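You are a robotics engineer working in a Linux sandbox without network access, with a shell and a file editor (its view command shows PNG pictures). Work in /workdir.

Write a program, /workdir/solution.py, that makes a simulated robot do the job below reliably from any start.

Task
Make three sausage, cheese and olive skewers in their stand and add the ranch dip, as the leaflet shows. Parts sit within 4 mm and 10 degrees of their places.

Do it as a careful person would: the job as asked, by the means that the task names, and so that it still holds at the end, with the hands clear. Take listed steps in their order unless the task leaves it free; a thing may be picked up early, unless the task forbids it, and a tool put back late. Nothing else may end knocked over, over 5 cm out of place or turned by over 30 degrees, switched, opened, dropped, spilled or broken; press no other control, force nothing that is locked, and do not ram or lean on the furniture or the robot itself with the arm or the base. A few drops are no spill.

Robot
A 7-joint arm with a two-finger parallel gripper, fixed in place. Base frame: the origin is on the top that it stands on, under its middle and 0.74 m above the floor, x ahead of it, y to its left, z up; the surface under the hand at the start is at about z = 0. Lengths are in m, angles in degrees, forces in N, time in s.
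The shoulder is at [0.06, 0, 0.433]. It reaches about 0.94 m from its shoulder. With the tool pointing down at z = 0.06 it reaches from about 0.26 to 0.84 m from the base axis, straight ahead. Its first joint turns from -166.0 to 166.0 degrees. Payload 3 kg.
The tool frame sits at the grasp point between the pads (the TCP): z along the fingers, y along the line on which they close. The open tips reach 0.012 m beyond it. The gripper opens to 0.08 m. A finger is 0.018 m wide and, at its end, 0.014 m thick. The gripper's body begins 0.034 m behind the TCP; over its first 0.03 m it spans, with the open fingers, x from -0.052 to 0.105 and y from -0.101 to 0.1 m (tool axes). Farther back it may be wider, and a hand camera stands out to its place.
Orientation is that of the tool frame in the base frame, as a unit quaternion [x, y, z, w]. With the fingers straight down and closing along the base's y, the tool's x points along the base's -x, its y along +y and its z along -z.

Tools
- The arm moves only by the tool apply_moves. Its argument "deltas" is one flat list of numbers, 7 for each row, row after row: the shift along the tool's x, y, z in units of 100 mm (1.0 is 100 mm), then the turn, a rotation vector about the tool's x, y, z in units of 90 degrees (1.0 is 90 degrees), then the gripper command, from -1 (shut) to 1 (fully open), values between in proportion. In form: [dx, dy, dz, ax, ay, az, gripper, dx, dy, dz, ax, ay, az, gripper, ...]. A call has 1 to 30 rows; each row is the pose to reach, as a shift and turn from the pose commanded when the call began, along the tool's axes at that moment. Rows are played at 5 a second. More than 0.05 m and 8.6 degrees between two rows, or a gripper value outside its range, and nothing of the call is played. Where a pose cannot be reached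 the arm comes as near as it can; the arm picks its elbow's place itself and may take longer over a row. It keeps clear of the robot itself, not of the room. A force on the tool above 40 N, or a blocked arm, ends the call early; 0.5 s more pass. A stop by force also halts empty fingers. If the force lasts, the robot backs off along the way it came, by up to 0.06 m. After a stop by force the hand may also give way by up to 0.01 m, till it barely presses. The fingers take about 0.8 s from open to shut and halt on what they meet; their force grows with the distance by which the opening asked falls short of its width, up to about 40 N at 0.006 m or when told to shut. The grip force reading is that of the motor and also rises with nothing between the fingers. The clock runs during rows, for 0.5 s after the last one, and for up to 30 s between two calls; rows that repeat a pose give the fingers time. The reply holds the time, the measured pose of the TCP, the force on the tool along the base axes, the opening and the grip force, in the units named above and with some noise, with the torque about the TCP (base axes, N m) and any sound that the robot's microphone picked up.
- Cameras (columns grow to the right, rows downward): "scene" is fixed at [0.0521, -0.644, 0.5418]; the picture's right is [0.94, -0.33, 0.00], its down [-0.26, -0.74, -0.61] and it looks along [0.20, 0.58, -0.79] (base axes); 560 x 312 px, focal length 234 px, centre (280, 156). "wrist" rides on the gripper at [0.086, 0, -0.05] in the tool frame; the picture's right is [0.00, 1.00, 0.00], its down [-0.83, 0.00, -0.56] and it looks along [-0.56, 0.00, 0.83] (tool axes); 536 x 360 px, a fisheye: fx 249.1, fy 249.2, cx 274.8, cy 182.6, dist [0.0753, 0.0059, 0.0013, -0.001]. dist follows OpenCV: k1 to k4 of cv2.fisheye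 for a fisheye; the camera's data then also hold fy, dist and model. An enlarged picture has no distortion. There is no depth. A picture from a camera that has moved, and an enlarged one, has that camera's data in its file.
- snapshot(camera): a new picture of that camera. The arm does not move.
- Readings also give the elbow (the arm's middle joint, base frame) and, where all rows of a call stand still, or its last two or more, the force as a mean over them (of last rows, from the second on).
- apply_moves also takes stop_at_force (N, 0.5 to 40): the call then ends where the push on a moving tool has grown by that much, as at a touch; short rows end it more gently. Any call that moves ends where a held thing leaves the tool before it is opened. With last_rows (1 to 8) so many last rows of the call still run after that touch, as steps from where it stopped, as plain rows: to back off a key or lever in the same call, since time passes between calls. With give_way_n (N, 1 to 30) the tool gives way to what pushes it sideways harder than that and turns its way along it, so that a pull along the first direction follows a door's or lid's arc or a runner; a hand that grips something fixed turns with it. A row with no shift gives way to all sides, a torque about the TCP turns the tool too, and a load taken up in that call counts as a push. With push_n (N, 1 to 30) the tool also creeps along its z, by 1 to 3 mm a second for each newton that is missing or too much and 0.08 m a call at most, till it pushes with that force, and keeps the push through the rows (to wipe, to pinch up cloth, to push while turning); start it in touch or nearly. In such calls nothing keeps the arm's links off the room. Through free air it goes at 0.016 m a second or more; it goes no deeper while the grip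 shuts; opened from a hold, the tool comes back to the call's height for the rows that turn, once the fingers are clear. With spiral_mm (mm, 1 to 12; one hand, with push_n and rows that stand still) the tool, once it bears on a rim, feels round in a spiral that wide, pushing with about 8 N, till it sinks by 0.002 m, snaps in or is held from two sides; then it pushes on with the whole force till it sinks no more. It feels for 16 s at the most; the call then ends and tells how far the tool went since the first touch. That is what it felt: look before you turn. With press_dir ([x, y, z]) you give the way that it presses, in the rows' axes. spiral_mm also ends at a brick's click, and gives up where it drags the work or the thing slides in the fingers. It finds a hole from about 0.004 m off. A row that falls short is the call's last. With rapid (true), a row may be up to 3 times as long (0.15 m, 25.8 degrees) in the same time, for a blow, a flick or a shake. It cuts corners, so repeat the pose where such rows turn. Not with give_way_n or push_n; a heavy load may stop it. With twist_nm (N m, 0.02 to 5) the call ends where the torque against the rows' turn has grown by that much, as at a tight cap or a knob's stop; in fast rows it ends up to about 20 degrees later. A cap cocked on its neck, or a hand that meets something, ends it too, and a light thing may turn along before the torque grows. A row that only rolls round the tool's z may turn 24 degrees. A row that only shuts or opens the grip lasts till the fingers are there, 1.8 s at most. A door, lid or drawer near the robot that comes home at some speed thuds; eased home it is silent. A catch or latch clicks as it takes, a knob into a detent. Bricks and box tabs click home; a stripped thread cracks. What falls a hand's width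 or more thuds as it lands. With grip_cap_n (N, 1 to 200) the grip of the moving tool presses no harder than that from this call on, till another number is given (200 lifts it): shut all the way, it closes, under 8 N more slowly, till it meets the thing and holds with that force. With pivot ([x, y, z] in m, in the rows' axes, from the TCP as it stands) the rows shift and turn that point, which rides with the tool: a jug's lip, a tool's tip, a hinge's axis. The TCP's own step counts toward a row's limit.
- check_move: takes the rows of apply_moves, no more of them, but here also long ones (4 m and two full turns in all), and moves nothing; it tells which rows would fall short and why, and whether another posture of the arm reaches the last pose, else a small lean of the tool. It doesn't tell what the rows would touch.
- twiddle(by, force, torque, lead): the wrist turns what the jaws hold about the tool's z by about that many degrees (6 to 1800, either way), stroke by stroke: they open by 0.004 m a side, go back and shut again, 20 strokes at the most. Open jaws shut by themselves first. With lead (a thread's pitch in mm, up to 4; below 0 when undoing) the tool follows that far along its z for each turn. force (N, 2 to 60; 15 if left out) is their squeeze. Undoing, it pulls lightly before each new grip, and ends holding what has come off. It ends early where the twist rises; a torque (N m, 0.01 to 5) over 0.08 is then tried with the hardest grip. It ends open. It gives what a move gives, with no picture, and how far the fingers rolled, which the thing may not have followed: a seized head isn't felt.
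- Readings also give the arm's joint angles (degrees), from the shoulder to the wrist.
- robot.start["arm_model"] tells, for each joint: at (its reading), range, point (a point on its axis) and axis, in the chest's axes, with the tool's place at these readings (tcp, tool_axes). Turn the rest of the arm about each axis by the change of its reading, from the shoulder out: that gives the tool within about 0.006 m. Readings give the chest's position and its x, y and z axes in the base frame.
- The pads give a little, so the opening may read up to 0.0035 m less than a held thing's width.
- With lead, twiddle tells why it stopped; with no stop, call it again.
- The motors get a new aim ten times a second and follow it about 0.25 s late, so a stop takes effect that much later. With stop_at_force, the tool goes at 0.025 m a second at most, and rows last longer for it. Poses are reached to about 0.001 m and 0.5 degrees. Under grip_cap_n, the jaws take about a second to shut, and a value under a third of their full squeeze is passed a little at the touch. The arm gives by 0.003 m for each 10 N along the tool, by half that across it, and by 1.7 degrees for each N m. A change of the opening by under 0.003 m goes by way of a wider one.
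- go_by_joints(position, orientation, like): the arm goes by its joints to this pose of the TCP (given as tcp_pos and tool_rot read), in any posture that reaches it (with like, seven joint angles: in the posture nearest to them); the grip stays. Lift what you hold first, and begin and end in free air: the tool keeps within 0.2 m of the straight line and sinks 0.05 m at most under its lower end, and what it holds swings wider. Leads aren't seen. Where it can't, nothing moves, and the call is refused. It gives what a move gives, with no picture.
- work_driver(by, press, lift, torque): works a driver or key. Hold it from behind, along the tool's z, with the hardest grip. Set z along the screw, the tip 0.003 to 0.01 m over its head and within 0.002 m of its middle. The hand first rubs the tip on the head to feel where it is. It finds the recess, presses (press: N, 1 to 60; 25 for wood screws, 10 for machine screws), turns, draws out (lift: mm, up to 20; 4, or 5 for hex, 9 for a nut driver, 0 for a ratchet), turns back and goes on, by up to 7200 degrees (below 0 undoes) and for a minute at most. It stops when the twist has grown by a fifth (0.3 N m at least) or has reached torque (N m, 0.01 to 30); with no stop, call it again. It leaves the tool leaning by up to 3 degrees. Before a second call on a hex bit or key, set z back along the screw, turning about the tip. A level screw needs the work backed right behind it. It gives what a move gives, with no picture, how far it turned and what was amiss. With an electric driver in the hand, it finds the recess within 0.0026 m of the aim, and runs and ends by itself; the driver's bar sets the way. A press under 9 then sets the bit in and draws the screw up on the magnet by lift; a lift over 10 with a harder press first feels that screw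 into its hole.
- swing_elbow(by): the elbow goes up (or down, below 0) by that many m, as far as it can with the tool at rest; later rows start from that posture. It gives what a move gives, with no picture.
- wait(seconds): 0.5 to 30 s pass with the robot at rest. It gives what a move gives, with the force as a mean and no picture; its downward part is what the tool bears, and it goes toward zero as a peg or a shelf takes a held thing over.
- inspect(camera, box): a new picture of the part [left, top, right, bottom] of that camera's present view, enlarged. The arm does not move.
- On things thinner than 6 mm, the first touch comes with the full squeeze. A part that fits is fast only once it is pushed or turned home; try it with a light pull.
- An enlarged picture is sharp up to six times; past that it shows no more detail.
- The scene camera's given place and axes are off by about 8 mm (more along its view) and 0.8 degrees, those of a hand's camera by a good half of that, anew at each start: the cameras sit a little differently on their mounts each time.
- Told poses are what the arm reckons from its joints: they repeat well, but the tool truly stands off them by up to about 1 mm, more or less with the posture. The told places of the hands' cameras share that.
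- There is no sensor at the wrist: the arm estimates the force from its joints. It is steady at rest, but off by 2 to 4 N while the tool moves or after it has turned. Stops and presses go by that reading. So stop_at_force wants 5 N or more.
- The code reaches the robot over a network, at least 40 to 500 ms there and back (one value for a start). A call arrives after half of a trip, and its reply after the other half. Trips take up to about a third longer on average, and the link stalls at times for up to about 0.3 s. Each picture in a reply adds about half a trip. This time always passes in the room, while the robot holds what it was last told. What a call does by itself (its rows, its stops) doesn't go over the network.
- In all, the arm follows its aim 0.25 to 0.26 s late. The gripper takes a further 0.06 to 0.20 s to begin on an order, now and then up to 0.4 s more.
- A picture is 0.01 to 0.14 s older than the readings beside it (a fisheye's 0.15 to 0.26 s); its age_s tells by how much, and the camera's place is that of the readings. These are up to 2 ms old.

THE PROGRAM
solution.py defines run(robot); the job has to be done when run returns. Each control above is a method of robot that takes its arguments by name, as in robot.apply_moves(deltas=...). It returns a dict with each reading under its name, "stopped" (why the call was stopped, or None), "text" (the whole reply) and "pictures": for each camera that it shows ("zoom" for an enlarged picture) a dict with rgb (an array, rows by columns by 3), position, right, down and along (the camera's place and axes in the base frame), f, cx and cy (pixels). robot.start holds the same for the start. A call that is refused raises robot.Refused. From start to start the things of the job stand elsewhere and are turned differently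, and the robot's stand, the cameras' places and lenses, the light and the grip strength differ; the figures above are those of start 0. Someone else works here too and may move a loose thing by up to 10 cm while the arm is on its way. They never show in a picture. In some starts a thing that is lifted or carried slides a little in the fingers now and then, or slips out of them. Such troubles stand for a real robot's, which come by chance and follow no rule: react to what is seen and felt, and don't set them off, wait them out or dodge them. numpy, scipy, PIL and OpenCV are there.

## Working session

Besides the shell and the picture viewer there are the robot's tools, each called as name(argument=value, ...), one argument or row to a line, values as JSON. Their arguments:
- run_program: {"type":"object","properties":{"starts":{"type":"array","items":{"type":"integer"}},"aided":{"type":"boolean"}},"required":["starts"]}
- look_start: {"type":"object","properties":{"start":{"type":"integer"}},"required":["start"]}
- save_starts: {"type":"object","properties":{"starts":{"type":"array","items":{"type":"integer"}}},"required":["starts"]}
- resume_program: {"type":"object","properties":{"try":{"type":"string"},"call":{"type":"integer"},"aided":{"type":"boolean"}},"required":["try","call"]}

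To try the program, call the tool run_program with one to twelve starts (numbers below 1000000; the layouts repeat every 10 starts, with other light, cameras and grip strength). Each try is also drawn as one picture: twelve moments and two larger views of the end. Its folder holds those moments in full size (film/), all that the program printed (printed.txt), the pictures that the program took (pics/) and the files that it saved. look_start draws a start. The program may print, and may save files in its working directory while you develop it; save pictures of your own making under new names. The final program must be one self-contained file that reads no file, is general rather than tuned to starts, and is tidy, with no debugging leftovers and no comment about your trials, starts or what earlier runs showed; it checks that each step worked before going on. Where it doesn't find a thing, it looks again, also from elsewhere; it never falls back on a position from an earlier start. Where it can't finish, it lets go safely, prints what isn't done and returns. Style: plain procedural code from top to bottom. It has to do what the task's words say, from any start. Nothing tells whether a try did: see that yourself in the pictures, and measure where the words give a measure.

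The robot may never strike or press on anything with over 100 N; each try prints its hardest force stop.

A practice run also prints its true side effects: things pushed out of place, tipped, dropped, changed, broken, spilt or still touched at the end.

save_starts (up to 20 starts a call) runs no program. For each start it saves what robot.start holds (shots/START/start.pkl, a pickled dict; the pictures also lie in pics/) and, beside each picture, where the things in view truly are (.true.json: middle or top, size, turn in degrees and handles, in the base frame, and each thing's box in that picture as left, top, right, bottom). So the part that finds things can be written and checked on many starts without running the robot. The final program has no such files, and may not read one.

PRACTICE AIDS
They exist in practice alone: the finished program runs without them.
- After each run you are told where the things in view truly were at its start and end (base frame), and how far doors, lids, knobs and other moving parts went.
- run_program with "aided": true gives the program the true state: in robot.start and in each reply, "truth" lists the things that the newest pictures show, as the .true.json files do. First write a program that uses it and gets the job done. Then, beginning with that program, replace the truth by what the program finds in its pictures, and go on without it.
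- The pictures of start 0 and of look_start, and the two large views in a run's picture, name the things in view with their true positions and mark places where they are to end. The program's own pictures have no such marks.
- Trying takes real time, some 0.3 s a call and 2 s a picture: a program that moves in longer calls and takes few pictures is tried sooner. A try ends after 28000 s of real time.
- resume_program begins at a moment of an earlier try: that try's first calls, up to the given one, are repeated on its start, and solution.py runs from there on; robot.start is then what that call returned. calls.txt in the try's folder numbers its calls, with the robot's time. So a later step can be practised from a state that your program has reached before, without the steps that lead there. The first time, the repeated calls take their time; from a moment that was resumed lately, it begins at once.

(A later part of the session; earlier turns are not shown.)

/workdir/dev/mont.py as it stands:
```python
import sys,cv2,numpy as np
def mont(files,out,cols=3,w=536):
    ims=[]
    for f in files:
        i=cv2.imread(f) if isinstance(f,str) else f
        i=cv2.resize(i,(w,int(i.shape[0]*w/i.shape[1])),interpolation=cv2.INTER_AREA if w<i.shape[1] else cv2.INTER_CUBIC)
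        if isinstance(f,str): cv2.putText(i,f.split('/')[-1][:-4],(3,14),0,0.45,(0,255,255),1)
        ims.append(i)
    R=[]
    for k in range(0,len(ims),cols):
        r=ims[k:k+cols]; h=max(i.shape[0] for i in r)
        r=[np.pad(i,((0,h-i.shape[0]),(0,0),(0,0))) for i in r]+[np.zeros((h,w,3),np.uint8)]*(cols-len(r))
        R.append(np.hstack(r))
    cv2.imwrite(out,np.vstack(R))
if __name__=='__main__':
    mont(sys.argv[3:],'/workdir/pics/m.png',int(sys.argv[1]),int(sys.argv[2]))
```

run_program(
  starts=[2],
  aided=true,
)

```text
start 2: the program crashed; ended at 1008 s after 547 calls; force stops 0; side effects: skewer cheese1 is still touched; picture: runs/011_start2/film.png
truly, at the start (base frame, m): skewer stand middle [0.387, -0.317, 0.015], turned -90.0 degrees; sausage slice middle [0.14, -0.171, 0.008], turned 16.0 degrees; cheese cube middle [0.295, -0.351, 0.01], turned -64.0 degrees; green olive middle [0.128, -0.312, 0.012], turned 88.0 degrees; steel pick middle [0.195, -0.274, 0.058], turned -97.0 degrees; sausage slice middle [0.251, -0.111, 0.015], turned -129.0 degrees; cheese cube middle [0.256, -0.434, 0.01], turned 72.0 degrees; green olive middle [0.434, -0.48, 0.019], turned -174.0 degrees; steel pick middle [0.19, -0.313, 0.058], turned -97.0 degrees; sausage slice middle [0.293, -0.279, 0.008], turned -5.0 degrees; cheese cube middle [0.267, -0.163, 0.017], turned -176.0 degrees; green olive middle [0.393, -0.459, 0.01], turned 3.0 degrees; steel pick middle [0.185, -0.353, 0.058], turned -97.0 degrees; ranch pot middle [0.273, -0.601, 0.02], turned -125.0 degrees; skewer leaflet middle [0.57, -0.297, 0.133], turned -92.0 degrees; pick rest middle [0.192, -0.313, 0.013], turned -97.0 degrees
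truly, at the end (base frame, m): skewer stand middle [0.385, -0.317, 0.015], turned -91.0 degrees; sausage slice middle [0.385, -0.343, 0.038], turned -105.0 degrees; cheese cube middle [0.386, -0.232, 0.056], turned 180.0 degrees; green olive middle [0.128, -0.312, 0.012], turned 88.0 degrees; steel pick middle [0.386, -0.344, 0.061], turned -135.0 degrees; sausage slice middle [0.385, -0.287, 0.038], turned 66.0 degrees; cheese cube middle [0.367, -0.323, 0.244], turned -164.0 degrees; green olive middle [0.434, -0.48, 0.019], turned -174.0 degrees; steel pick middle [0.384, -0.287, 0.061], turned -50.0 degrees; sausage slice middle [0.387, -0.232, 0.038], turned -6.0 degrees; cheese cube middle [0.384, -0.287, 0.056], turned -180.0 degrees; green olive middle [0.393, -0.459, 0.01], turned 3.0 degrees; steel pick middle [0.386, -0.232, 0.061], turned -1.0 degrees; ranch pot middle [0.273, -0.601, 0.02], turned -125.0 degrees; skewer leaflet middle [0.57, -0.297, 0.133], turned -92.0 degrees; pick rest middle [0.188, -0.314, 0.013], turned -98.0 degrees
 true yaw -91.0 tilt 0
[477 896s] fit#243 measure_block stand s=0.48 at [ 0.3853 -0.3174  0.0146] d=1.0 yaw -91 tilt 0.0 err [ 0.3 -0.4 -0.4] true yaw -91.0 tilt 0
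Trying again: the stand is not where it was.
[481 905s] fit#244 measure_block stand s=0.34 at [ 0.3852 -0.3172  0.0138] d=0.8 yaw -91 tilt 0.0 err [ 0.2 -0.2 -1.2] true yaw -91.0 tilt 0
[491 919s] fit#245 measure_block stand s=0.48 at [ 0.3855 -0.3174  0.0146] d=1.1 yaw -91 tilt 0.0 err [ 0.5 -0.4 -0.4] true yaw -91.0 tilt 0
Trying again: the stand is not where it was.
[495 927s] fit#246 measure_block stand s=0.34 at [ 0.3854 -0.3172  0.0141] d=0.6 yaw -91 tilt 0.0 err [ 0.4 -0.2 -0.9] true yaw -91.0 tilt 0
[505 941s] fit#247 measure_block stand s=0.48 at [ 0.3855 -0.3173  0.0147] d=1.2 yaw -91 tilt 0.0 err [ 0.5 -0.3 -0.3] true yaw -91.0 tilt 0
Trying again: the stand is not where it was.
[509 949s] fit#248 measure_block stand s=0.34 at [ 0.3852 -0.317   0.0141] d=0.7 yaw -91 tilt 0.0 err [ 0.2  0.  -0.9] true yaw -91.0 tilt 0
[519 963s] fit#249 measure_block stand s=0.48 at [ 0.3855 -0.3172  0.0146] d=1.1 yaw -91 tilt 0.0 err [ 0.5 -0.2 -0.4] true yaw -91.0 tilt 0
Trying again: the stand is not where it was.
[523 971s] fit#250 measure_block stand s=0.34 at [ 0.3853 -0.3172  0.0139] d=0.7 yaw -91 tilt 0.0 err [ 0.3 -0.2 -1.1] true yaw -91.0 tilt 0
[533 984s] fit#251 measure_block stand s=0.49 at [ 0.3854 -0.3172  0.0146] d=1.2 yaw -91 tilt 0.0 err [ 0.4 -0.2 -0.4] true yaw -91.0 tilt 0
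Trying again: the stand is not where it was.
[537 992s] fit#252 measure_block stand s=0.35 at [ 0.3852 -0.3171  0.0139] d=0.7 yaw -91 tilt 0.0 err [ 0.2 -0.1 -1.1] true yaw -91.0 tilt 0
[547 1006s] fit#253 measure_block stand s=0.49 at [ 0.3853 -0.3173  0.0146] d=1.2 yaw -91 tilt 0.0 err [ 0.3 -0.3 -0.4] true yaw -91.0 tilt 0
Trying again: the stand is not where it was.
[547 1006s] cpu 325 joints [-40.3, 6.0, -1.2, 139.4, -22.7, 47.9, -39.8]
Traceback (most recent call last):
  File "solution.py", line 1394, in run
    _run0(_Robot(robot))
    ~~~~~^^^^^^^^^^^^^^^
  File "solution.py", line 1313, in run
    add_one(kind)
    ~~~~~~~^^^^^^
  File "solution.py", line 1305, in add_one
    raise Trouble(f"a {kind} could not be put in its place")
<run_path>.Trouble: a cheese could not be put in its place
```

```bash
cd /workdir && wc -l src/*.py dev/hooks.py; head -130 runs/011_start2/printed.txt | cut -c1-210 | sed 's/true yaw/ty/'
```

```text
  163 src/a_head.py
   76 src/b_shapes.py
  266 src/c_vision.py
  176 src/d_motion.py
  299 src/e_look.py
  332 src/f_task.py
   83 dev/hooks.py
 1395 total
[34 82s] calibrated True [ 0.3  3.6 -8. ] [ 0.27 -0.39 -0.24]
[34 82s] things [('rest', 0.191, -0.313), ('pick', 0.186, -0.353), ('pick', 0.191, -0.313), ('pick', 0.197, -0.273), ('sausage', 0.292, -0.278), ('sausage', 0.14, -0.173), ('sausage', 0.25, -0.11), ('cheese', 0
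[38 113s] fit#12 measure_block rest s=0.75 at [ 0.1921 -0.3134  0.0114] d=1.4 yaw 83 tilt 0.0 err [ 0.1 -0.4 -1.6] ty -97.0 tilt 0
[39 113s] fit#14 fit_pick tip s=0.60 at [ 0.1855 -0.3533  0.0558] d=0.1 yaw 83 tilt 2.1 err [ 0.5 -0.3 -2.2] ty -97.0 tilt 2
[39 113s] GRASPS pick [ 0.185 -0.353  0.056] 40 [[262.519, 0.0, 0.0], [247.519, 0.0, 0.0]]
[43 119s] fit#16 fit_pick tip s=0.62 at [ 0.1854 -0.3531  0.0562] d=0.0 yaw 83 tilt 2.2 err [ 0.4 -0.1 -1.8] ty -97.0 tilt 2
[43 119s] fit#17 take tip s=0.65 at [ 0.1854 -0.353   0.0562] d=0.0 yaw 83 tilt 2.2 err [ 0.4 -0.  -1.8] ty -97.0 tilt 2
[47 129s] fit#18 measure_held pick hand s=0.49 at [-0.0002 -0.0006  0.0339] d=0.9 yaw -98 tilt 0.1 err [ 0.1 -1.3 -1.4] ty -98.0 tilt 0
[47 129s] fit#19 measure_held pick hand s=0.50 at [-0.0017 -0.0006  0.0349] d=2.5 yaw -98 tilt 1.0 err [-0.1 -2.8 -2.5] ty -98.0 tilt 0
[51 136s] fit#20 measure_block stand s=0.67 at [ 0.3862 -0.3179  0.014 ] d=1.2 yaw -90 tilt 0.0 err [-0.8 -0.9 -1. ] ty -90.0 tilt 0
[51 136s] OVER [-0.085  0.001] [-35.38, 0.401, 0.142, 35.036, -0.0, -0.115] [-48.5, 16.6, 9.6, 153.8, -15.9, 10.1, -23.3]
[52 136s] fit#21 measure_opening socket s=0.79 at [ 0.387  -0.2326  0.029 ] d=0.3 yaw -90 tilt 0.0 
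[53 136s] fit#22 measure_held pick hand s=0.55 at [-0.0006 -0.0006  0.0342] d=0.5 yaw -0 tilt 0.1 err [ 1.6 -0.5 -1.9] ty 0.0 tilt 0
[53 136s] fit#23 measure_held pick hand s=0.57 at [-0.0034 -0.0007  0.0361] d=4.0 yaw -0 tilt 2.0 err [ 4.4 -0.6 -3.8] ty 0.0 tilt 0
[54 140s] settle miss [-0.2 -0.2  0.3]
[56 145s]   stop: stopped in row 11: the force on the tool changed by as much as was asked; the commanded pose now lies on the r [0.3862, -0.2318, 0.0932] F [0.2, 0.6, -0.3] gap 0.003
[57 147s] LET GO pick [ 0.3869 -0.2325  0.059 ] tcp z 0.0932
[59 149s] fit#25 fit_pick tip s=0.52 at [ 0.3883 -0.2323  0.0574] d=0.4 yaw -90 tilt 1.5 err [ 1.3 -0.3 -3.6] ty 0.0 tilt 0
[62 153s] fit#26 measure_block rest s=0.67 at [ 0.1907 -0.3129  0.0114] d=1.5 yaw 81 tilt 0.0 err [-0.3  0.1 -1.6] ty -99.0 tilt 0
[63 153s] fit#28 fit_pick tip s=0.60 at [ 0.1891 -0.3127  0.0556] d=0.1 yaw 81 tilt 1.9 err [ 0.1  0.3 -2.4] ty -99.0 tilt 2
[63 153s] GRASPS pick [ 0.189 -0.313  0.056] 40 [[261.232, 0.0, 0.0], [246.232, 0.0, 0.0]]
[67 160s] fit#30 fit_pick tip s=0.58 at [ 0.1891 -0.3127  0.056 ] d=0.0 yaw 81 tilt 2.0 err [ 0.1  0.3 -2. ] ty -99.0 tilt 2
[67 160s] fit#31 take tip s=0.61 at [ 0.1891 -0.3128  0.056 ] d=0.1 yaw 81 tilt 2.0 err [ 0.1  0.2 -2. ] ty -99.0 tilt 2
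[71 172s] fit#32 measure_held pick hand s=0.60 at [-0.0001 -0.0006  0.0322] d=0.8 yaw -99 tilt 0.4 err [ 0.8 -0.4 -1.4] ty -99.0 tilt 0
[71 172s] fit#33 measure_held pick hand s=0.60 at [ 0.0008 -0.0005  0.0316] d=1.2 yaw -99 tilt 0.9 err [ 1.   0.5 -0.8] ty -99.0 tilt 0
[75 176s] fit#34 measure_block stand s=0.68 at [ 0.3863 -0.3173  0.014 ] d=0.3 yaw -90 tilt 0.0 err [-0.7 -0.3 -1. ] ty -90.0 tilt 0
[75 176s] OVER [-0.03  0.  ] [-41.266, 0.435, 0.14, -4.124, 0.811, 0.158] [-46.0, 19.5, 3.8, 147.4, -4.3, 14.0, 7.1]
[76 176s] fit#35 measure_opening socket s=0.80 at [ 0.3869 -0.2876  0.029 ] d=0.5 yaw -90 tilt 0.0 
[77 176s] fit#36 measure_held pick hand s=0.54 at [-0.0004 -0.0005  0.0324] d=0.4 yaw -45 tilt 0.4 err [ 0.6 -0.6 -1.7] ty -45.0 tilt 0
[77 176s] fit#37 measure_held pick hand s=0.56 at [-0.0029 -0.0004  0.0362] d=4.9 yaw -45 tilt 0.5 err [ 2.3 -2.2 -5.5] ty -45.0 tilt 0
[81 183s] settle miss [ 0.5 -0.1  0.6]
[84 191s] LET GO pick [ 0.3874 -0.2882  0.0592] tcp z 0.0916
[86 193s] fit#39 fit_pick tip s=0.61 at [ 0.3876 -0.2888  0.0594] d=0.0 yaw -90 tilt 2.0 err [-0.4  0.2 -1.6] ty -45.0 tilt 2
[89 197s] fit#40 measure_block rest s=0.79 at [ 0.1885 -0.3127  0.0114] d=2.2 yaw 81 tilt 0.0 err [ 0.5  0.3 -1.6] ty -99.0 tilt 0
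[90 197s] fit#42 fit_pick tip s=0.62 at [ 0.1933 -0.2736  0.0546] d=0.3 yaw 81 tilt 2.1 err [ 0.3 -0.6 -3.4] ty -99.0 tilt 2
[90 197s] GRASPS pick [ 0.193 -0.274  0.055] 40 [[320.987, 0.0, 0.0], [335.987, 0.0, 0.0]]
[94 202s] fit#44 fit_pick tip s=0.56 at [ 0.1929 -0.2727  0.0568] d=0.1 yaw 81 tilt 2.3 err [-0.1  0.3 -1.2] ty -99.0 tilt 2
[94 202s] fit#45 take tip s=0.53 at [ 0.1928 -0.2726  0.0568] d=0.1 yaw 81 tilt 2.3 err [-0.2  0.4 -1.2] ty -99.0 tilt 2
[98 212s] fit#46 measure_held pick hand s=0.53 at [-0.0016 -0.0005  0.0328] d=0.6 yaw -39 tilt 2.5 err [ 0.6 -0.6 -0.9] ty -100.0 tilt 2
[98 212s] fit#47 measure_held pick hand s=0.53 at [-0.0021 -0.0005  0.0331] d=1.0 yaw -39 tilt 2.2 err [ 1.  -0.9 -1.2] ty -100.0 tilt 2
[102 217s] fit#48 measure_block stand s=0.65 at [ 0.3864 -0.3174  0.0141] d=0.4 yaw -90 tilt 0.0 err [-0.6 -0.4 -0.9] ty -90.0 tilt 0
[102 217s] OVER [ 0.025  -0.0001] [-46.325, 0.474, 0.14, 1.045, 2.274, -0.204] [-45.3, 23.0, -0.9, 139.4, 0.4, 19.9, -1.2]
[103 217s] fit#49 measure_opening socket s=0.79 at [ 0.3866 -0.3426  0.0291] d=0.4 yaw -90 tilt 0.0 
[104 217s] fit#50 measure_held pick hand s=0.52 at [-0.0019 -0.0005  0.033 ] d=0.4 yaw -45 tilt 0.2 err [ 0.7 -0.6 -0.8] ty -107.0 tilt 0
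[104 217s] fit#51 measure_held pick hand s=0.56 at [-0.0051 -0.0004  0.036 ] d=4.8 yaw -45 tilt 1.4 err [ 2.9 -2.8 -3.9] ty -107.0 tilt 0
[104 217s] fit#52 measure_held pick hand s=0.56 at [-0.0052 -0.0004  0.036 ] d=0.1 yaw -45 tilt 1.5 err [ 3.  -2.8 -3.9] ty -107.0 tilt 0
[105 221s] settle miss [ 0.1 -0.4  0.1]
[106 223s]   stop: stopped in row 9: the force on the tool changed by as much as was asked; the commanded pose now lies on the ro [0.3838, -0.3395, 0.1146] F [-1.3, -0.6, 0.6] gap 0.003
[108 243s]   stop: stopped in row 8: the force on the tool changed by as much as was asked; the commanded pose now lies on the ro [0.3826, -0.3409, 0.1006] F [0.2, -0.1, -0.1] gap 0.003
Trying again: the pick did not go into the socket.
[113 248s] fit#53 measure_block stand s=0.67 at [ 0.3864 -0.3174  0.0143] d=0.5 yaw -90 tilt 0.0 err [-0.6 -0.4 -0.7] ty -90.0 tilt 0
[113 248s] OVER [ 0.025  -0.0002] [-46.728, 0.469, 0.144, 46.155, 1.26, -0.006] [-53.7, 22.0, 5.6, 141.2, -9.8, 17.9, -38.5]
[114 248s] fit#54 measure_opening socket s=0.78 at [ 0.3866 -0.3424  0.0293] d=0.4 yaw -90 tilt 0.0 
[115 248s] fit#55 measure_held pick hand s=0.56 at [-0.008  -0.0005  0.0345] d=3.1 yaw -1 tilt 3.4 err [  6.9  -0.1 -16.2] ty -69.0 tilt 1
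[115 248s] fit#56 measure_held pick hand s=0.57 at [-0.0062 -0.0006  0.0336] d=2.7 yaw -1 tilt 4.6 err [  5.2  -0.1 -15.2] ty -69.0 tilt 1
[118 254s] settle miss [ 0.3 -0.4 -0.9]
[120 259s]   stop: stopped in row 8: the force on the tool changed by as much as was asked; the commanded pose now lies on the ro [0.3817, -0.3412, 0.1005] F [1.1, -0.5, 2.0] gap 0.003
Trying again: the pick did not go into the socket.
[125 263s] fit#57 measure_block stand s=0.68 at [ 0.3866 -0.3178  0.0141] d=0.5 yaw -90 tilt 0.0 err [-0.4 -0.8 -0.9] ty -90.0 tilt 0
[125 263s] OVER [0.025  0.0002] [-46.71, 0.469, 0.143, 46.476, 4.701, 0.105] [-50.1, 22.4, 2.8, 139.4, -11.9, 22.0, -36.0]
[126 263s] fit#58 measure_opening socket s=0.79 at [ 0.3868 -0.3427  0.0291] d=0.4 yaw -90 tilt 0.0 
[127 263s] fit#59 measure_held pick hand s=0.53 at [-0.0077 -0.0005  0.0341] d=0.6 yaw -0 tilt 0.2 err [  6.   -0.3 -17.1] ty -68.0 tilt 4
[127 263s] fit#60 measure_held pick hand s=0.55 at [-0.0044 -0.0005  0.0309] d=5.0 yaw -0 tilt 1.2 err [  3.   -0.2 -13.8] ty -68.0 tilt 4
[128 267s] settle miss [ 0.  -0.1 -0.2]
[130 272s]   stop: stopped in row 8: the force on the tool changed by as much as was asked; the commanded pose now lies on the ro [0.3823, -0.3429, 0.1005] F [-0.6, 0.8, 0.4] gap 0.003
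Trying again: the pick did not go into the socket.
[135 276s] fit#61 measure_block stand s=0.68 at [ 0.3865 -0.3175  0.0142] d=0.5 yaw -90 tilt 0.0 err [-0.5 -0.5 -0.8] ty -90.0 tilt 0
[135 276s] OVER [ 0.025  -0.0001] [-46.666, 0.469, 0.143, 46.566, 4.815, -0.348] [-49.2, 22.4, 2.1, 139.6, -12.4, 21.6, -35.4]
[136 276s] fit#62 measure_opening socket s=0.78 at [ 0.3867 -0.3426  0.0292] d=0.4 yaw -90 tilt 0.0 
[137 276s] fit#63 measure_held pick hand s=0.55 at [-0.0072 -0.0005  0.0338] d=0.5 yaw -0 tilt 0.4 err [  5.5  -0.2 -15.9] ty -68.0 tilt 4
[137 276s] fit#64 measure_held pick hand s=0.55 at [-0.0041 -0.0005  0.029 ] d=6.2 yaw -0 tilt 0.2 err [  2.7  -0.1 -10.9] ty -68.0 tilt 4
[141 282s] settle miss [-0.3 -0.5 -0.2]
[143 287s]   stop: stopped in row 7: the force on the tool changed by as much as was asked; the commanded pose now lies on the ro [0.3825, -0.3427, 0.1005] F [-0.5, 0.8, 0.4] gap 0.003
Trying again: the pick did not go into the socket.
[148 291s] fit#65 measure_block stand s=0.67 at [ 0.3866 -0.3174  0.0142] d=0.3 yaw -90 tilt 0.0 err [-0.4 -0.4 -0.8] ty -90.0 tilt 0
[148 291s] OVER [ 0.025 -0.   ] [-46.605, 0.47, 0.142, 46.371, 4.701, 0.105] [-49.6, 22.5, 2.5, 139.3, -11.6, 21.9, -36.2]
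[149 291s] fit#66 measure_opening socket s=0.79 at [ 0.3869 -0.3424  0.0292] d=0.4 yaw -90 tilt 0.0 
[150 291s] fit#67 measure_held pick hand s=0.54 at [-0.007  -0.0006  0.0339] d=0.3 yaw -0 tilt 0.4 err [  5.3  -0.6 -16.5] ty -69.0 tilt 4
[150 291s] fit#68 measure_held pick hand s=0.56 at [-0.0044 -0.0007  0.0314] d=3.7 yaw -0 tilt 1.5 err [  2.9  -0.7 -13.8] ty -69.0 tilt 4
[151 295s] settle miss [-0.3  0.  -0.5]
[153 300s]   stop: stopped in row 7: the force on the tool changed by as much as was asked; the commanded pose now lies on the ro [0.3829, -0.342, 0.1005] F [0.9, 2.0, 1.2] gap 0.003
Trying again: the pick did not go into the socket.
[158 304s] fit#69 measure_block stand s=0.68 at [ 0.3863 -0.318   0.0139] d=1.0 yaw -90 tilt 0.0 err [-0.7 -1.  -1.1] ty -90.0 tilt 0
[158 304s] OVER [0.025  0.0002] [-46.577, 0.47, 0.142, 46.333, 5.159, 0.333] [-49.0, 22.7, 2.1, 138.9, -11.4, 22.7, -36.1]
[159 304s] fit#70 measure_opening socket s=0.80 at [ 0.3865 -0.3428  0.0289] d=0.5 yaw -90 tilt 0.0 
[160 304s] fit#71 measure_held pick hand s=0.54 at [-0.0065 -0.0006  0.033 ] d=1.0 yaw -0 tilt 0.7 err [  4.6  -0.2 -15.9] ty -69.0 tilt 5
[160 304s] fit#72 measure_held pick hand s=0.54 at [-0.0047 -0.0006  0.0306] d=4.0 yaw -0 tilt 0.5 err [  3.   -0.2 -13.3] ty -69.0 tilt 5
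[161 307s] settle miss [-0.3  0.2 -0.2]
[163 312s]   stop: stopped in row 7: the force on the tool changed by as much as was asked; the commanded pose now lies on the ro [0.3826, -0.3426, 0.1005] F [-0.6, -0.3, 0.4] gap 0.003
Trying again: the pick did not go into the socket.
[168 316s] fit#73 measure_block stand s=0.66 at [ 0.3866 -0.3176  0.0142] d=0.3 yaw -90 tilt 0.0 err [-0.4 -0.6 -0.8] ty -90.0 tilt 0
[168 316s] OVER [ 0.025  -0.0003] [-46.63, 0.47, 0.141, 46.282, 4.357, 0.101] [-49.4, 22.7, 2.2, 139.5, -10.9, 21.3, -36.8]
[169 316s] fit#74 measure_opening socket s=0.78 at [ 0.3868 -0.3426  0.0292] d=0.4 yaw -90 tilt 0.0 
[170 316s] fit#75 measure_held pick hand s=0.53 at [-0.0063 -0.0006  0.0323] d=0.8 yaw -0 tilt 0.1 err [  4.8  -0.9 -14.9] ty -69.0 tilt 4
[170 316s] fit#76 measure_held pick hand s=0.54 at [-0.004  -0.0005  0.0307] d=3.4 yaw -0 tilt 1.2 err [  2.7  -0.9 -13.2] ty -69.0 tilt 4
[174 323s] settle miss [ 0.6  0.9 -0.3]
[176 328s]   stop: stopped in row 7: the force on the tool changed by as much as was asked; the commanded pose now lies on the ro [0.383, -0.3418, 0.1007] F [-1.8, -0.1, 0.2] gap 0.003
Trying again: the pick did not go into the socket.
[181 332s] fit#77 measure_block stand s=0.67 at [ 0.3865 -0.3177  0.0142] d=0.4 yaw -90 tilt 0.0 err [-0.5 -0.7 -0.8] ty -90.0 tilt 0
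[181 332s] OVER [0.025 0.   ] [-46.621, 0.47, 0.14, 46.273, 4.357, 0.101] [-49.1, 22.8, 2.0, 139.4, -10.7, 21.2, -36.8]
[182 332s] fit#78 measure_opening socket s=0.78 at [ 0.3868 -0.3427  0.0292] d=0.4 yaw -90 tilt 0.0 
[183 332s] fit#79 measure_held pick hand s=0.56 at [-0.006  -0.0006  0.0317] d=0.6 yaw -0 tilt 0.2 err [  4.9  -0.8 -14.2] ty -69.0 tilt 4
[183 332s] fit#80 measure_held pick hand s=0.61 at [-0.0038 -0.0006  0.0246] d=8.1 yaw -0 tilt 2.9 err [ 3.2 -0.8 -6.9] ty -69.0 tilt 4
[183 332s] fit#81 measure_held pick hand s=0.61 at [-0.0038 -0.0006  0.0245] d=0.0 yaw -0 tilt 2.9 err [ 3.2 -0.8 -6.9] ty -69.0 tilt 4
[184 336s] settle miss [-0.1  0.   0.3]
[186 340s]   stop: stopped in row 3: the force on the tool changed by as much as was asked; the commanded pose now lies on the ro [0.3838, -0.3423, 0.1007] F [0.3, 0.0, -0.3] gap 0.003
Trying again: the pick did not go into the socket.
[191 345s] fit#82 measure_block stand s=0.63 at [ 0.3866 -0.3175  0.014 ] d=0.4 yaw -90 tilt 0.0 err [-0.4 -0.5 -1. ] ty -90.0 tilt 0
[191 345s] OVER [0.025  0.0002] [-46.163, 0.47, 0.132, -13.938, 1.492, 0.063] [-39.5, 24.1, -5.3, 140.1, 8.6, 17.5, 7.4]
[192 345s] fit#83 measure_opening socket s=0.79 at [ 0.3868 -0.3428  0.029 ] d=0.4 yaw -90 tilt 0.0 
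[193 345s] fit#84 measure_held pick hand s=0.51 at [-0.0037 -0.0005  0.0242] d=0.3 yaw -60 tilt 0.6 err [ 1.6 -3.5 -6.3] ty -129.0 tilt 1
[193 345s] fit#85 measure_held pick hand s=0.51 at [-0.0033 -0.0005  0.024 ] d=0.7 yaw -60 tilt 0.3 err [ 1.4 -3.2 -6.1] ty -129.0 tilt 1
[194 349s] settle miss [0.  0.2 0.3]
[195 352s]   stop: stopped in row 10: the force on the tool changed by as much as was asked; the commanded pose now lies on the r [0.3861, -0.3396, 0.1007] F [0.6, 0.1, 0.7] gap 0.003
[196 368s]   stop: stopped in row 10: it sank and bears again, or is held from two sides; the commanded pose is now the measured  [0.3858, -0.3444, 0.0786] F [-0.5, 1.2, -0.2] gap 0.003
[198 371s] LET GO pick [ 0.3869 -0.3476  0.0572] tcp z 0.0814
[200 373s] fit#87 fit_pick tip s=0.51 at [ 0.3866 -0.3443  0.0592] d=0.1 yaw -90 tilt 1.4 err [ 0.6 -1.3 -1.8] ty -134.0 tilt 2
[204 376s] fit#95 measure_piece sausage s=0.79 at [ 0.2936 -0.2792  0.0065] d=0.0 yaw 0 tilt 0.0 err [ 0.6 -0.2 -1.5] ty -5.0 tilt 0
[204 376s] GRASPS sausage [ 0.294 -0.279  0.007] 40 [[315.0, -10.0, 0.0], [330.0, -10.0, 0.0]]
[208 389s] fit#96 take sausage s=0.73 at [ 0.2936 -0.2793  0.0065] d=0.1 yaw 0 tilt 0.0 err [ 0.6 -0.3 -1.5] ty -5.0 tilt 0
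[208 389s] fit#97 take sausage s=0.71 at [ 0.2935 -0.2793  0.0065] d=0.1 yaw 0 tilt 0.0 err [ 0.5 -0.3 -1.5] ty -5.0 tilt 0
[212 399s] fit#98 measure_held sausage hand s=0.75 at [ 0.0014 -0.0006  0.0093] d=1.3 yaw -45 tilt 0.1 err [ 0.4 -0.5 -0.5] ty -6.0 tilt 0
[212 399s] fit#99 measure_held sausage hand s=0.75 at [ 0.0015 -0.0006  0.0093] d=1.4 yaw -45 tilt 0.1 err [ 0.4 -0.5 -0.5] ty -6.0 tilt 0
[216 407s] fit#100 measure_block stand s=0.63 at [ 0.385  -0.3173  0.014 ] d=2.0 yaw -91 tilt 0.0 err [ 0.  -0.3 -1. ] ty -91.0 tilt 0
[216 407s] OVER [-0.085  0.032] [-35.378, 0.401, 0.164, -9.829, -10.075, -0.029] [-21.6, 13.0, -8.5, 159.8, 17.5, -2.5, -2.0]
[222 411s] fit#102 fit_pick tip s=0.56 at [ 0.386  -0.2316  0.0603] d=0.1 yaw -91 tilt 0.2 err [ 0.   0.4 -0.7] ty -1.0 tilt 0
[224 416s] fit#103 measure_held sausage hand s=0.74 at [ 0.0014 -0.0005  0.0093] d=0.1 yaw -46 tilt 0.2 err [-0.5 -0.4 -0.8] ty -6.0 tilt 0
[224 416s] fit#104 measure_held sausage hand s=0.74 at [ 0.0014 -0.0005  0.0093] d=0.1 yaw -46 tilt 0.2 err [-0.5 -0.4 -0.8] ty -6.0 tilt 0
[225 419s] settle miss [-0.4  0.2  0.1]
[228 428s] LET GO sausage [ 0.3865 -0.2327  0.0689] tcp z 0.0783
```

```bash
cd /workdir && sed -n 131,215p runs/011_start2/printed.txt | cut -c1-170 | sed 's/true yaw/ty/' | grep -v "take " | head -70; python3 dev/ov.py 011_start2 4 480 50 51 55 84 102 103 107 244
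```

```text
[230 430s] fit#105 is_seated sausage s=0.72 at [ 0.3872 -0.2325  0.0367] d=1.0 yaw -91 tilt 0.0 err [ 0.2 -0.5 -1.3] ty -6.0 tilt 0
[234 434s] fit#113 measure_piece sausage s=0.75 at [ 0.2514 -0.1115  0.0138] d=0.1 yaw 0 tilt 0.0 err [ 0.4 -0.5 -1.2] ty -129.0 tilt 0
[234 434s] GRASPS sausage [ 0.251 -0.111  0.014] 40 [[120.0, -10.0, 0.0], [300.0, 10.0, 0.0]]
[243 463s] fit#116 measure_held sausage hand s=0.74 at [ 0.0003 -0.0005  0.0096] d=0.8 yaw 120 tilt 0.1 err [ 0.6 -1.2 -0.6] ty -129.0 tilt 0
[243 463s] fit#117 measure_held sausage hand s=0.74 at [ 0.0003 -0.0005  0.0096] d=0.8 yaw 120 tilt 0.2 err [ 0.6 -1.2 -0.6] ty -129.0 tilt 0
[248 476s] fit#118 measure_block stand s=0.60 at [ 0.3852 -0.3175  0.014 ] d=0.3 yaw -91 tilt 0.0 err [ 0.2 -0.5 -1. ] ty -91.0 tilt 0
[248 476s] OVER [-0.03    0.0335] [-41.361, 0.432, 0.165, -4.286, -10.005, -0.398] [-26.7, 15.6, -9.1, 154.1, 22.5, 0.8, -12.1]
[254 480s] fit#120 fit_pick tip s=0.55 at [ 0.3859 -0.2884  0.0599] d=0.0 yaw -91 tilt 1.7 err [-0.1 -0.4 -1.1] ty -46.0 tilt 2
[256 486s] fit#121 measure_held sausage hand s=0.75 at [ 0.0004 -0.0005  0.0097] d=0.1 yaw -46 tilt 0.2 err [ 0.   0.4 -0.5] ty 66.0 tilt 0
[256 486s] fit#122 measure_held sausage hand s=0.74 at [ 0.0004 -0.0005  0.0097] d=0.1 yaw -46 tilt 0.2 err [ 0.1  0.4 -0.5] ty 66.0 tilt 0
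[257 490s] settle miss [-0.2  0.   0.1]
[260 498s] LET GO sausage [ 0.3856 -0.2875  0.0705] tcp z 0.08
[262 500s] fit#123 is_seated sausage s=0.72 at [ 0.3863 -0.2874  0.0368] d=0.7 yaw -91 tilt 0.2 err [ 0.3 -0.4 -1.2] ty 66.0 tilt 0
[266 505s] fit#131 measure_piece sausage s=0.79 at [ 0.1402 -0.1717  0.0073] d=0.0 yaw 0 tilt 0.0 err [ 0.2 -0.7 -0.7] ty 16.0 tilt 0
[266 505s] GRASPS sausage [ 0.14  -0.172  0.007] 24 [[345.0, 30.0, 0.0], [345.0, 40.0, 0.0]]
[274 525s] fit#134 measure_held sausage hand s=0.73 at [-0.002  -0.0006  0.0116] d=1.5 yaw -15 tilt 0.2 err [ 0.2 -0.5 -0.6] ty 15.0 tilt 0
[274 525s] fit#135 measure_held sausage hand s=0.73 at [-0.002  -0.0006  0.0116] d=1.5 yaw -15 tilt 0.2 err [ 0.2 -0.5 -0.5] ty 15.0 tilt 0
[278 537s] fit#136 measure_block stand s=0.44 at [ 0.3855 -0.317   0.0141] d=0.6 yaw -91 tilt 0.0 err [ 0.5  0.  -0.9] ty -91.0 tilt 0
[278 537s] OVER [0.025  0.0279] [-46.981, 0.472, 0.166, -88.666, 30.074, 0.245] [-23.0, 24.7, -30.3, 133.8, 62.7, 49.0, 31.4]
[284 542s] fit#138 fit_pick tip s=0.57 at [ 0.386  -0.3438  0.0596] d=0.0 yaw -91 tilt 2.1 err [-0.  -0.8 -1.4] ty -134.0 tilt 2
[286 546s] fit#139 measure_held sausage hand s=0.67 at [-0.002  -0.0006  0.0116] d=0.0 yaw -136 tilt 0.1 err [ 0.8 -0.8 -1.3] ty -105.0 tilt 0
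[286 546s] fit#140 measure_held sausage hand s=0.67 at [-0.002  -0.0006  0.0116] d=0.0 yaw -136 tilt 0.1 err [ 0.8 -0.8 -1.3] ty -105.0 tilt 0
[287 551s] settle miss [0.1 0.1 0.1]
[290 560s] LET GO sausage [ 0.3846 -0.3421  0.0648] tcp z 0.0759
[292 562s] fit#141 is_seated sausage s=0.72 at [ 0.3856 -0.3432  0.037 ] d=1.3 yaw -91 tilt 0.2 err [ 0.6 -0.2 -1. ] ty -105.0 tilt 0
[299 568s] fit#151 measure_piece cheese s=0.67 at [ 0.2948 -0.3513  0.0089] d=0.0 yaw 116 tilt 0.0 err [-0.2 -0.3 -1.1] ty -64.0 tilt 0
[299 568s] fit#152 measure_piece cheese s=0.59 at [ 0.2948 -0.3513  0.0089] d=0.0 yaw 116 tilt 90.0 err [-0.2 -0.3 -1.1] ty -64.0 tilt 0
[299 568s] fit#153 measure_piece cheese s=0.69 at [ 0.2948 -0.3513  0.0089] d=0.0 yaw -154 tilt 90.0 err [-0.2 -0.3 -1.1] ty -64.0 tilt 0
[299 568s] GRASPS cheese [ 0.295 -0.351  0.009] 15 [[25.787, -26.0, 0.0], [25.787, -22.0, 0.0]]
[307 584s] fit#156 measure_held cheese hand s=0.46 at [-0.0006 -0.0004  0.0081] d=0.8 yaw -107 tilt 89.8 err [-0.7 -0.3 -1.3] ty -64.0 tilt 0
[307 584s] fit#157 measure_held cheese hand s=0.37 at [-0.0017 -0.0004  0.0101] d=1.7 yaw -151 tilt 84.1 err [ 1.   0.6 -2.6] ty -64.0 tilt 0
[313 604s]   stop: stopped in row 8: the force on the tool changed by as much as was asked; the commanded pose now lies on the ro [0.1816, -0.3381, 0.0407] F [-0.7, -0.3,
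[314 605s] LET GO cheese [ 0.1855 -0.3327  0.0362] tcp z 0.0407
[319 612s] fit#167 measure_piece cheese s=0.57 at [ 0.1863 -0.3333  0.0343] d=0.1 yaw 140 tilt 0.0 err [ 0.3 -0.3 -0.7] ty 140.0 tilt 90
[319 612s] fit#168 measure_piece cheese s=0.59 at [ 0.1863 -0.3333  0.0343] d=0.1 yaw 140 tilt 90.0 err [ 0.3 -0.3 -0.7] ty 140.0 tilt 90
[319 612s] fit#169 measure_piece cheese s=0.61 at [ 0.1863 -0.3334  0.0342] d=0.0 yaw -130 tilt 90.0 err [ 0.3 -0.4 -0.8] ty 140.0 tilt 90
[319 612s] GRASPS cheese [ 0.186 -0.333  0.034] 40 [[-129.728, -26.0, 0.004], [50.272, -26.0, 0.004]]
[327 627s] fit#172 measure_held cheese hand s=0.63 at [ 0.0002 -0.0004  0.0117] d=0.6 yaw 12 tilt 90.6 err [ 1.5 -0.1 -0.8] ty 140.0 tilt 90
[327 627s] fit#173 measure_held cheese hand s=0.59 at [-0.0028  0.0001  0.0163] d=5.1 yaw 44 tilt 99.4 err [-1.1 -4.  -3.6] ty 140.0 tilt 90
[332 642s]   stop: stopped in row 8: the force on the tool changed by as much as was asked; the commanded pose now lies on the ro [0.1846, -0.3429, 0.0418] F [0.3, -1.6, 
[333 643s] LET GO cheese [ 0.1859 -0.3327  0.0361] tcp z 0.0418
[338 649s] fit#183 measure_piece cheese s=0.65 at [ 0.1865 -0.3333  0.0343] d=0.0 yaw 171 tilt 0.0 err [ 0.5 -0.3 -0.7] ty 170.0 tilt 180
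[338 649s] fit#184 measure_piece cheese s=0.53 at [ 0.1866 -0.3333  0.0343] d=0.0 yaw 171 tilt 90.0 err [ 0.6 -0.3 -0.7] ty 170.0 tilt 180
[338 649s] fit#185 measure_piece cheese s=0.55 at [ 0.1866 -0.3333  0.0343] d=0.0 yaw -99 tilt 90.0 err [ 0.6 -0.3 -0.7] ty 170.0 tilt 180
[338 649s] GRASPS cheese [ 0.187 -0.333  0.034] 40 [[350.602, 10.0, 0.0], [350.602, -10.0, 0.0]]
[346 668s] fit#188 measure_held cheese hand s=0.54 at [-0.0012 -0.0005  0.0089] d=1.3 yaw 170 tilt 0.7 err [ 0.2 -0.2 -1.1] ty 171.0 tilt 180
[346 668s] fit#189 measure_held cheese hand s=0.54 at [-0.0012 -0.0005  0.0089] d=1.3 yaw 170 tilt 0.7 err [ 0.3 -0.2 -1.1] ty 171.0 tilt 180
[350 674s] fit#190 measure_block stand s=0.47 at [ 0.385  -0.3174  0.0138] d=0.7 yaw -91 tilt 0.0 err [ 0.  -0.4 -1.2] ty -91.0 tilt 0
[350 674s] OVER [-0.085   0.0186] [-35.32, 0.401, 0.166, 34.936, 10.442, 0.425] [-19.1, 12.9, -14.2, 149.5, -4.8, 27.1, -28.4]
[356 678s] fit#192 fit_pick tip s=0.58 at [ 0.3865 -0.2323  0.0603] d=0.0 yaw -91 tilt 0.2 err [-0.5 -0.3 -0.7] ty -1.0 tilt 0
[358 688s] fit#193 measure_held cheese hand s=0.54 at [-0.001  -0.0005  0.0087] d=0.2 yaw 179 tilt 0.3 err [ 0.7 -0.3 -1.1] ty 180.0 tilt 179
[358 688s] fit#194 measure_held cheese hand s=0.54 at [-0.001  -0.0005  0.0087] d=0.2 yaw 179 tilt 0.4 err [ 0.7 -0.3 -1.1] ty 180.0 tilt 179
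[359 698s] settle miss [0.1 0.1 0.4]
[362 706s] LET GO cheese [ 0.3858 -0.2327  0.0731] tcp z 0.082
[364 708s] fit#195 is_seated cheese s=0.63 at [ 0.3862 -0.2322  0.0549] d=0.3 yaw -90 tilt 0.4 err [ 0.2 -0.2 -1.1] ty 180.0 tilt 180
[368 712s] fit#205 measure_piece cheese s=0.61 at [ 0.2675 -0.1633  0.0158] d=0.1 yaw -176 tilt 0.0 err [ 0.5 -0.3 -1.2] ty -176.0 tilt 0
[368 712s] fit#206 measure_piece cheese s=0.51 at [ 0.2675 -0.1633  0.0158] d=0.1 yaw -176 tilt 90.0 err [ 0.5 -0.3 -1.2] ty -176.0 tilt 0
[368 712s] fit#207 measure_piece cheese s=0.49 at [ 0.2675 -0.1633  0.0158] d=0.2 yaw -86 tilt 90.0 err [ 0.5 -0.3 -1.2] ty -176.0 tilt 0
[368 712s] GRASPS cheese [ 0.267 -0.163  0.016] 40 [[4.032, 0.0, 0.0], [4.032, -10.0, 0.0]]
[376 733s] fit#210 measure_held cheese hand s=0.53 at [ 0.0003 -0.0007  0.0067] d=0.8 yaw -177 tilt 0.9 err [ 1.3 -0.  -1.2] ty -176.0 tilt 0
[376 733s] fit#211 measure_held cheese hand s=0.53 at [ 0.0003 -0.0007  0.0067] d=0.8 yaw -177 tilt 0.9 err [ 1.3 -0.  -1.2] ty -176.0 tilt 0
[380 741s] fit#212 measure_block stand s=0.49 at [ 0.3849 -0.3174  0.0138] d=0.1 yaw -91 tilt 0.0 err [-0.1 -0.4 -1.2] ty -91.0 tilt 0
[380 741s] OVER [-0.03    0.0203] [-41.397, 0.434, 0.163, 41.512, 0.458, -0.114] [-43.9, 15.0, 2.0, 148.9, -3.4, 16.4, -38.7]
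[386 746s] fit#214 fit_pick tip s=0.55 at [ 0.3856 -0.2872  0.0602] d=0.0 yaw -91 tilt 0.2 err [-0.4 -0.2 -0.8] ty -46.0 tilt 0
[388 750s] fit#215 measure_held cheese hand s=0.52 at [ 0.0002 -0.0007  0.0068] d=0.1 yaw 178 tilt 0.7 err [ 0.8 -0.9 -1.3] ty 180.0 tilt 0
[388 750s] fit#216 measure_held cheese hand s=0.52 at [ 0.0002 -0.0007  0.0068] d=0.1 yaw 178 tilt 0.8 err [ 0.8 -0.9 -1.3] ty 180.0 tilt 0
[390 754s] settle miss [ 0.3  0.  -0. ]
[393 763s] LET GO cheese [ 0.385  -0.2878  0.075 ] tcp z 0.0818
[395 765s] fit#217 is_seated cheese s=0.63 at [ 0.384  -0.2872  0.0551] d=1.3 yaw -90 tilt 0.7 err [ 0.  -0.2 -0.9] ty -180.0 tilt 0
[399 770s] fit#227 measure_piece cheese s=0.69 at [ 0.2561 -0.4347  0.0083] d=0.0 yaw 161 tilt 0.0 err [ 0.1 -0.7 -1.7] ty 72.0 tilt 0
```

View /workdir/pics/m.png

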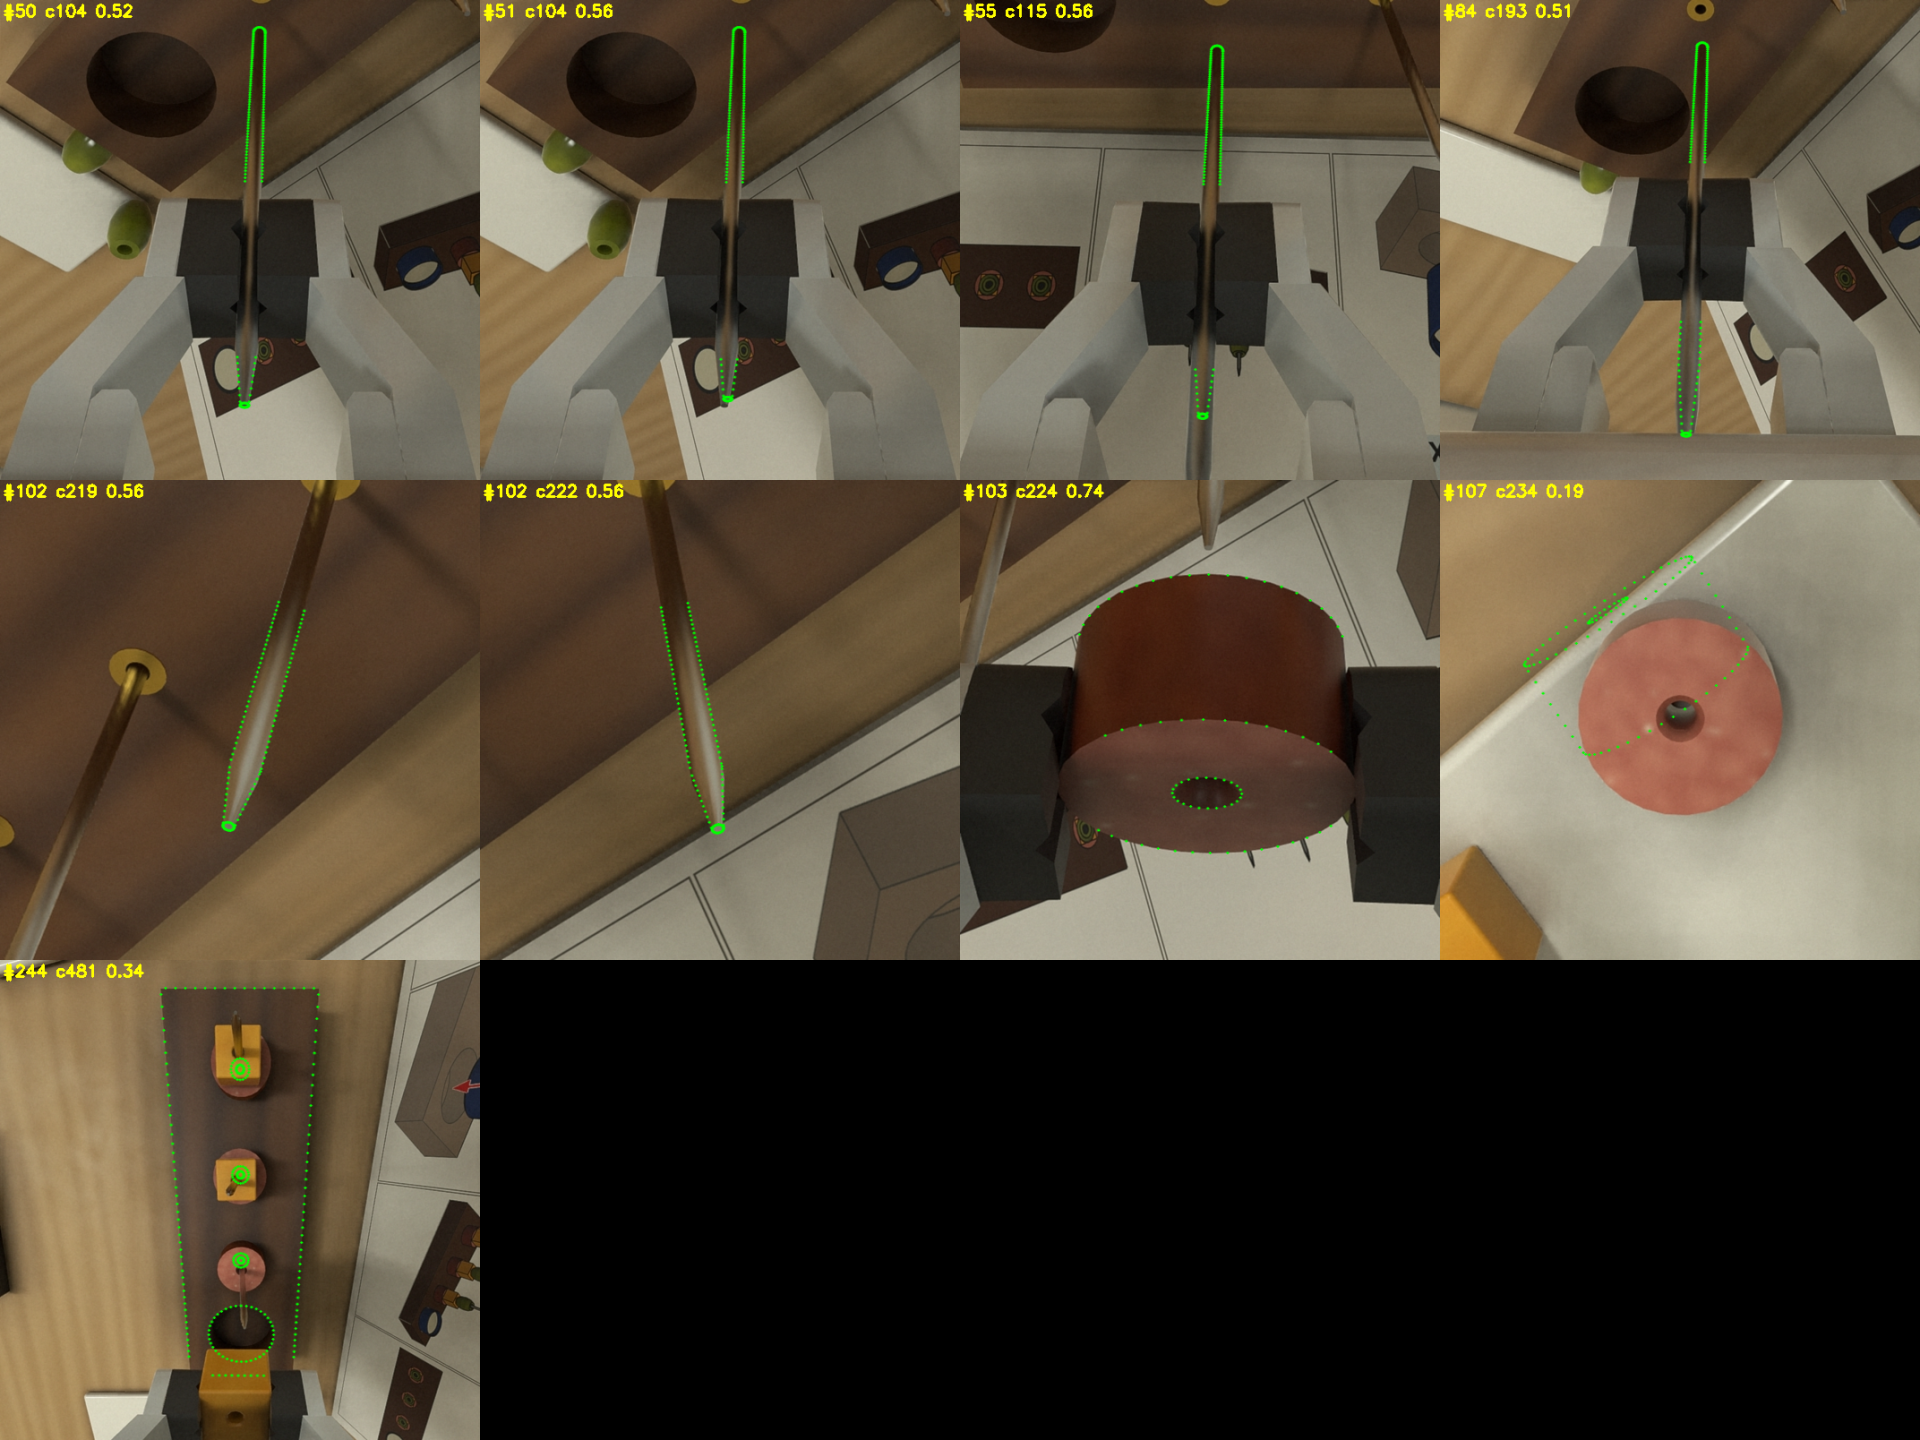

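```bash
cd /workdir && ls -la --time-style=full-iso runs/011_start2/ runs/011_start2/pics | sed -n '1,14p' | cut -c30-; du -sh runs/011_start2; grep -n "stop:" runs/011_start2/printed.txt | wc -l
```

```text
4096 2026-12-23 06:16:50.418584531 +0000 .
4096 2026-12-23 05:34:44.334584531 +0000 ..
2208 1970-01-01 00:00:00.000000000 +0000 calls.txt
4096 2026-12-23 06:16:49.898584531 +0000 film
2978 1970-01-01 00:00:00.000000000 +0000 film.png
6840 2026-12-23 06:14:47.726584531 +0000 fits.pkl
2288 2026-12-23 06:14:47.140004551 +0000 pics
1196 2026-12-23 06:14:47.730584531 +0000 printed.txt
4936 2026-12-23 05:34:44.346045491 +0000 solution.py



66M	runs/011_start2
14
```

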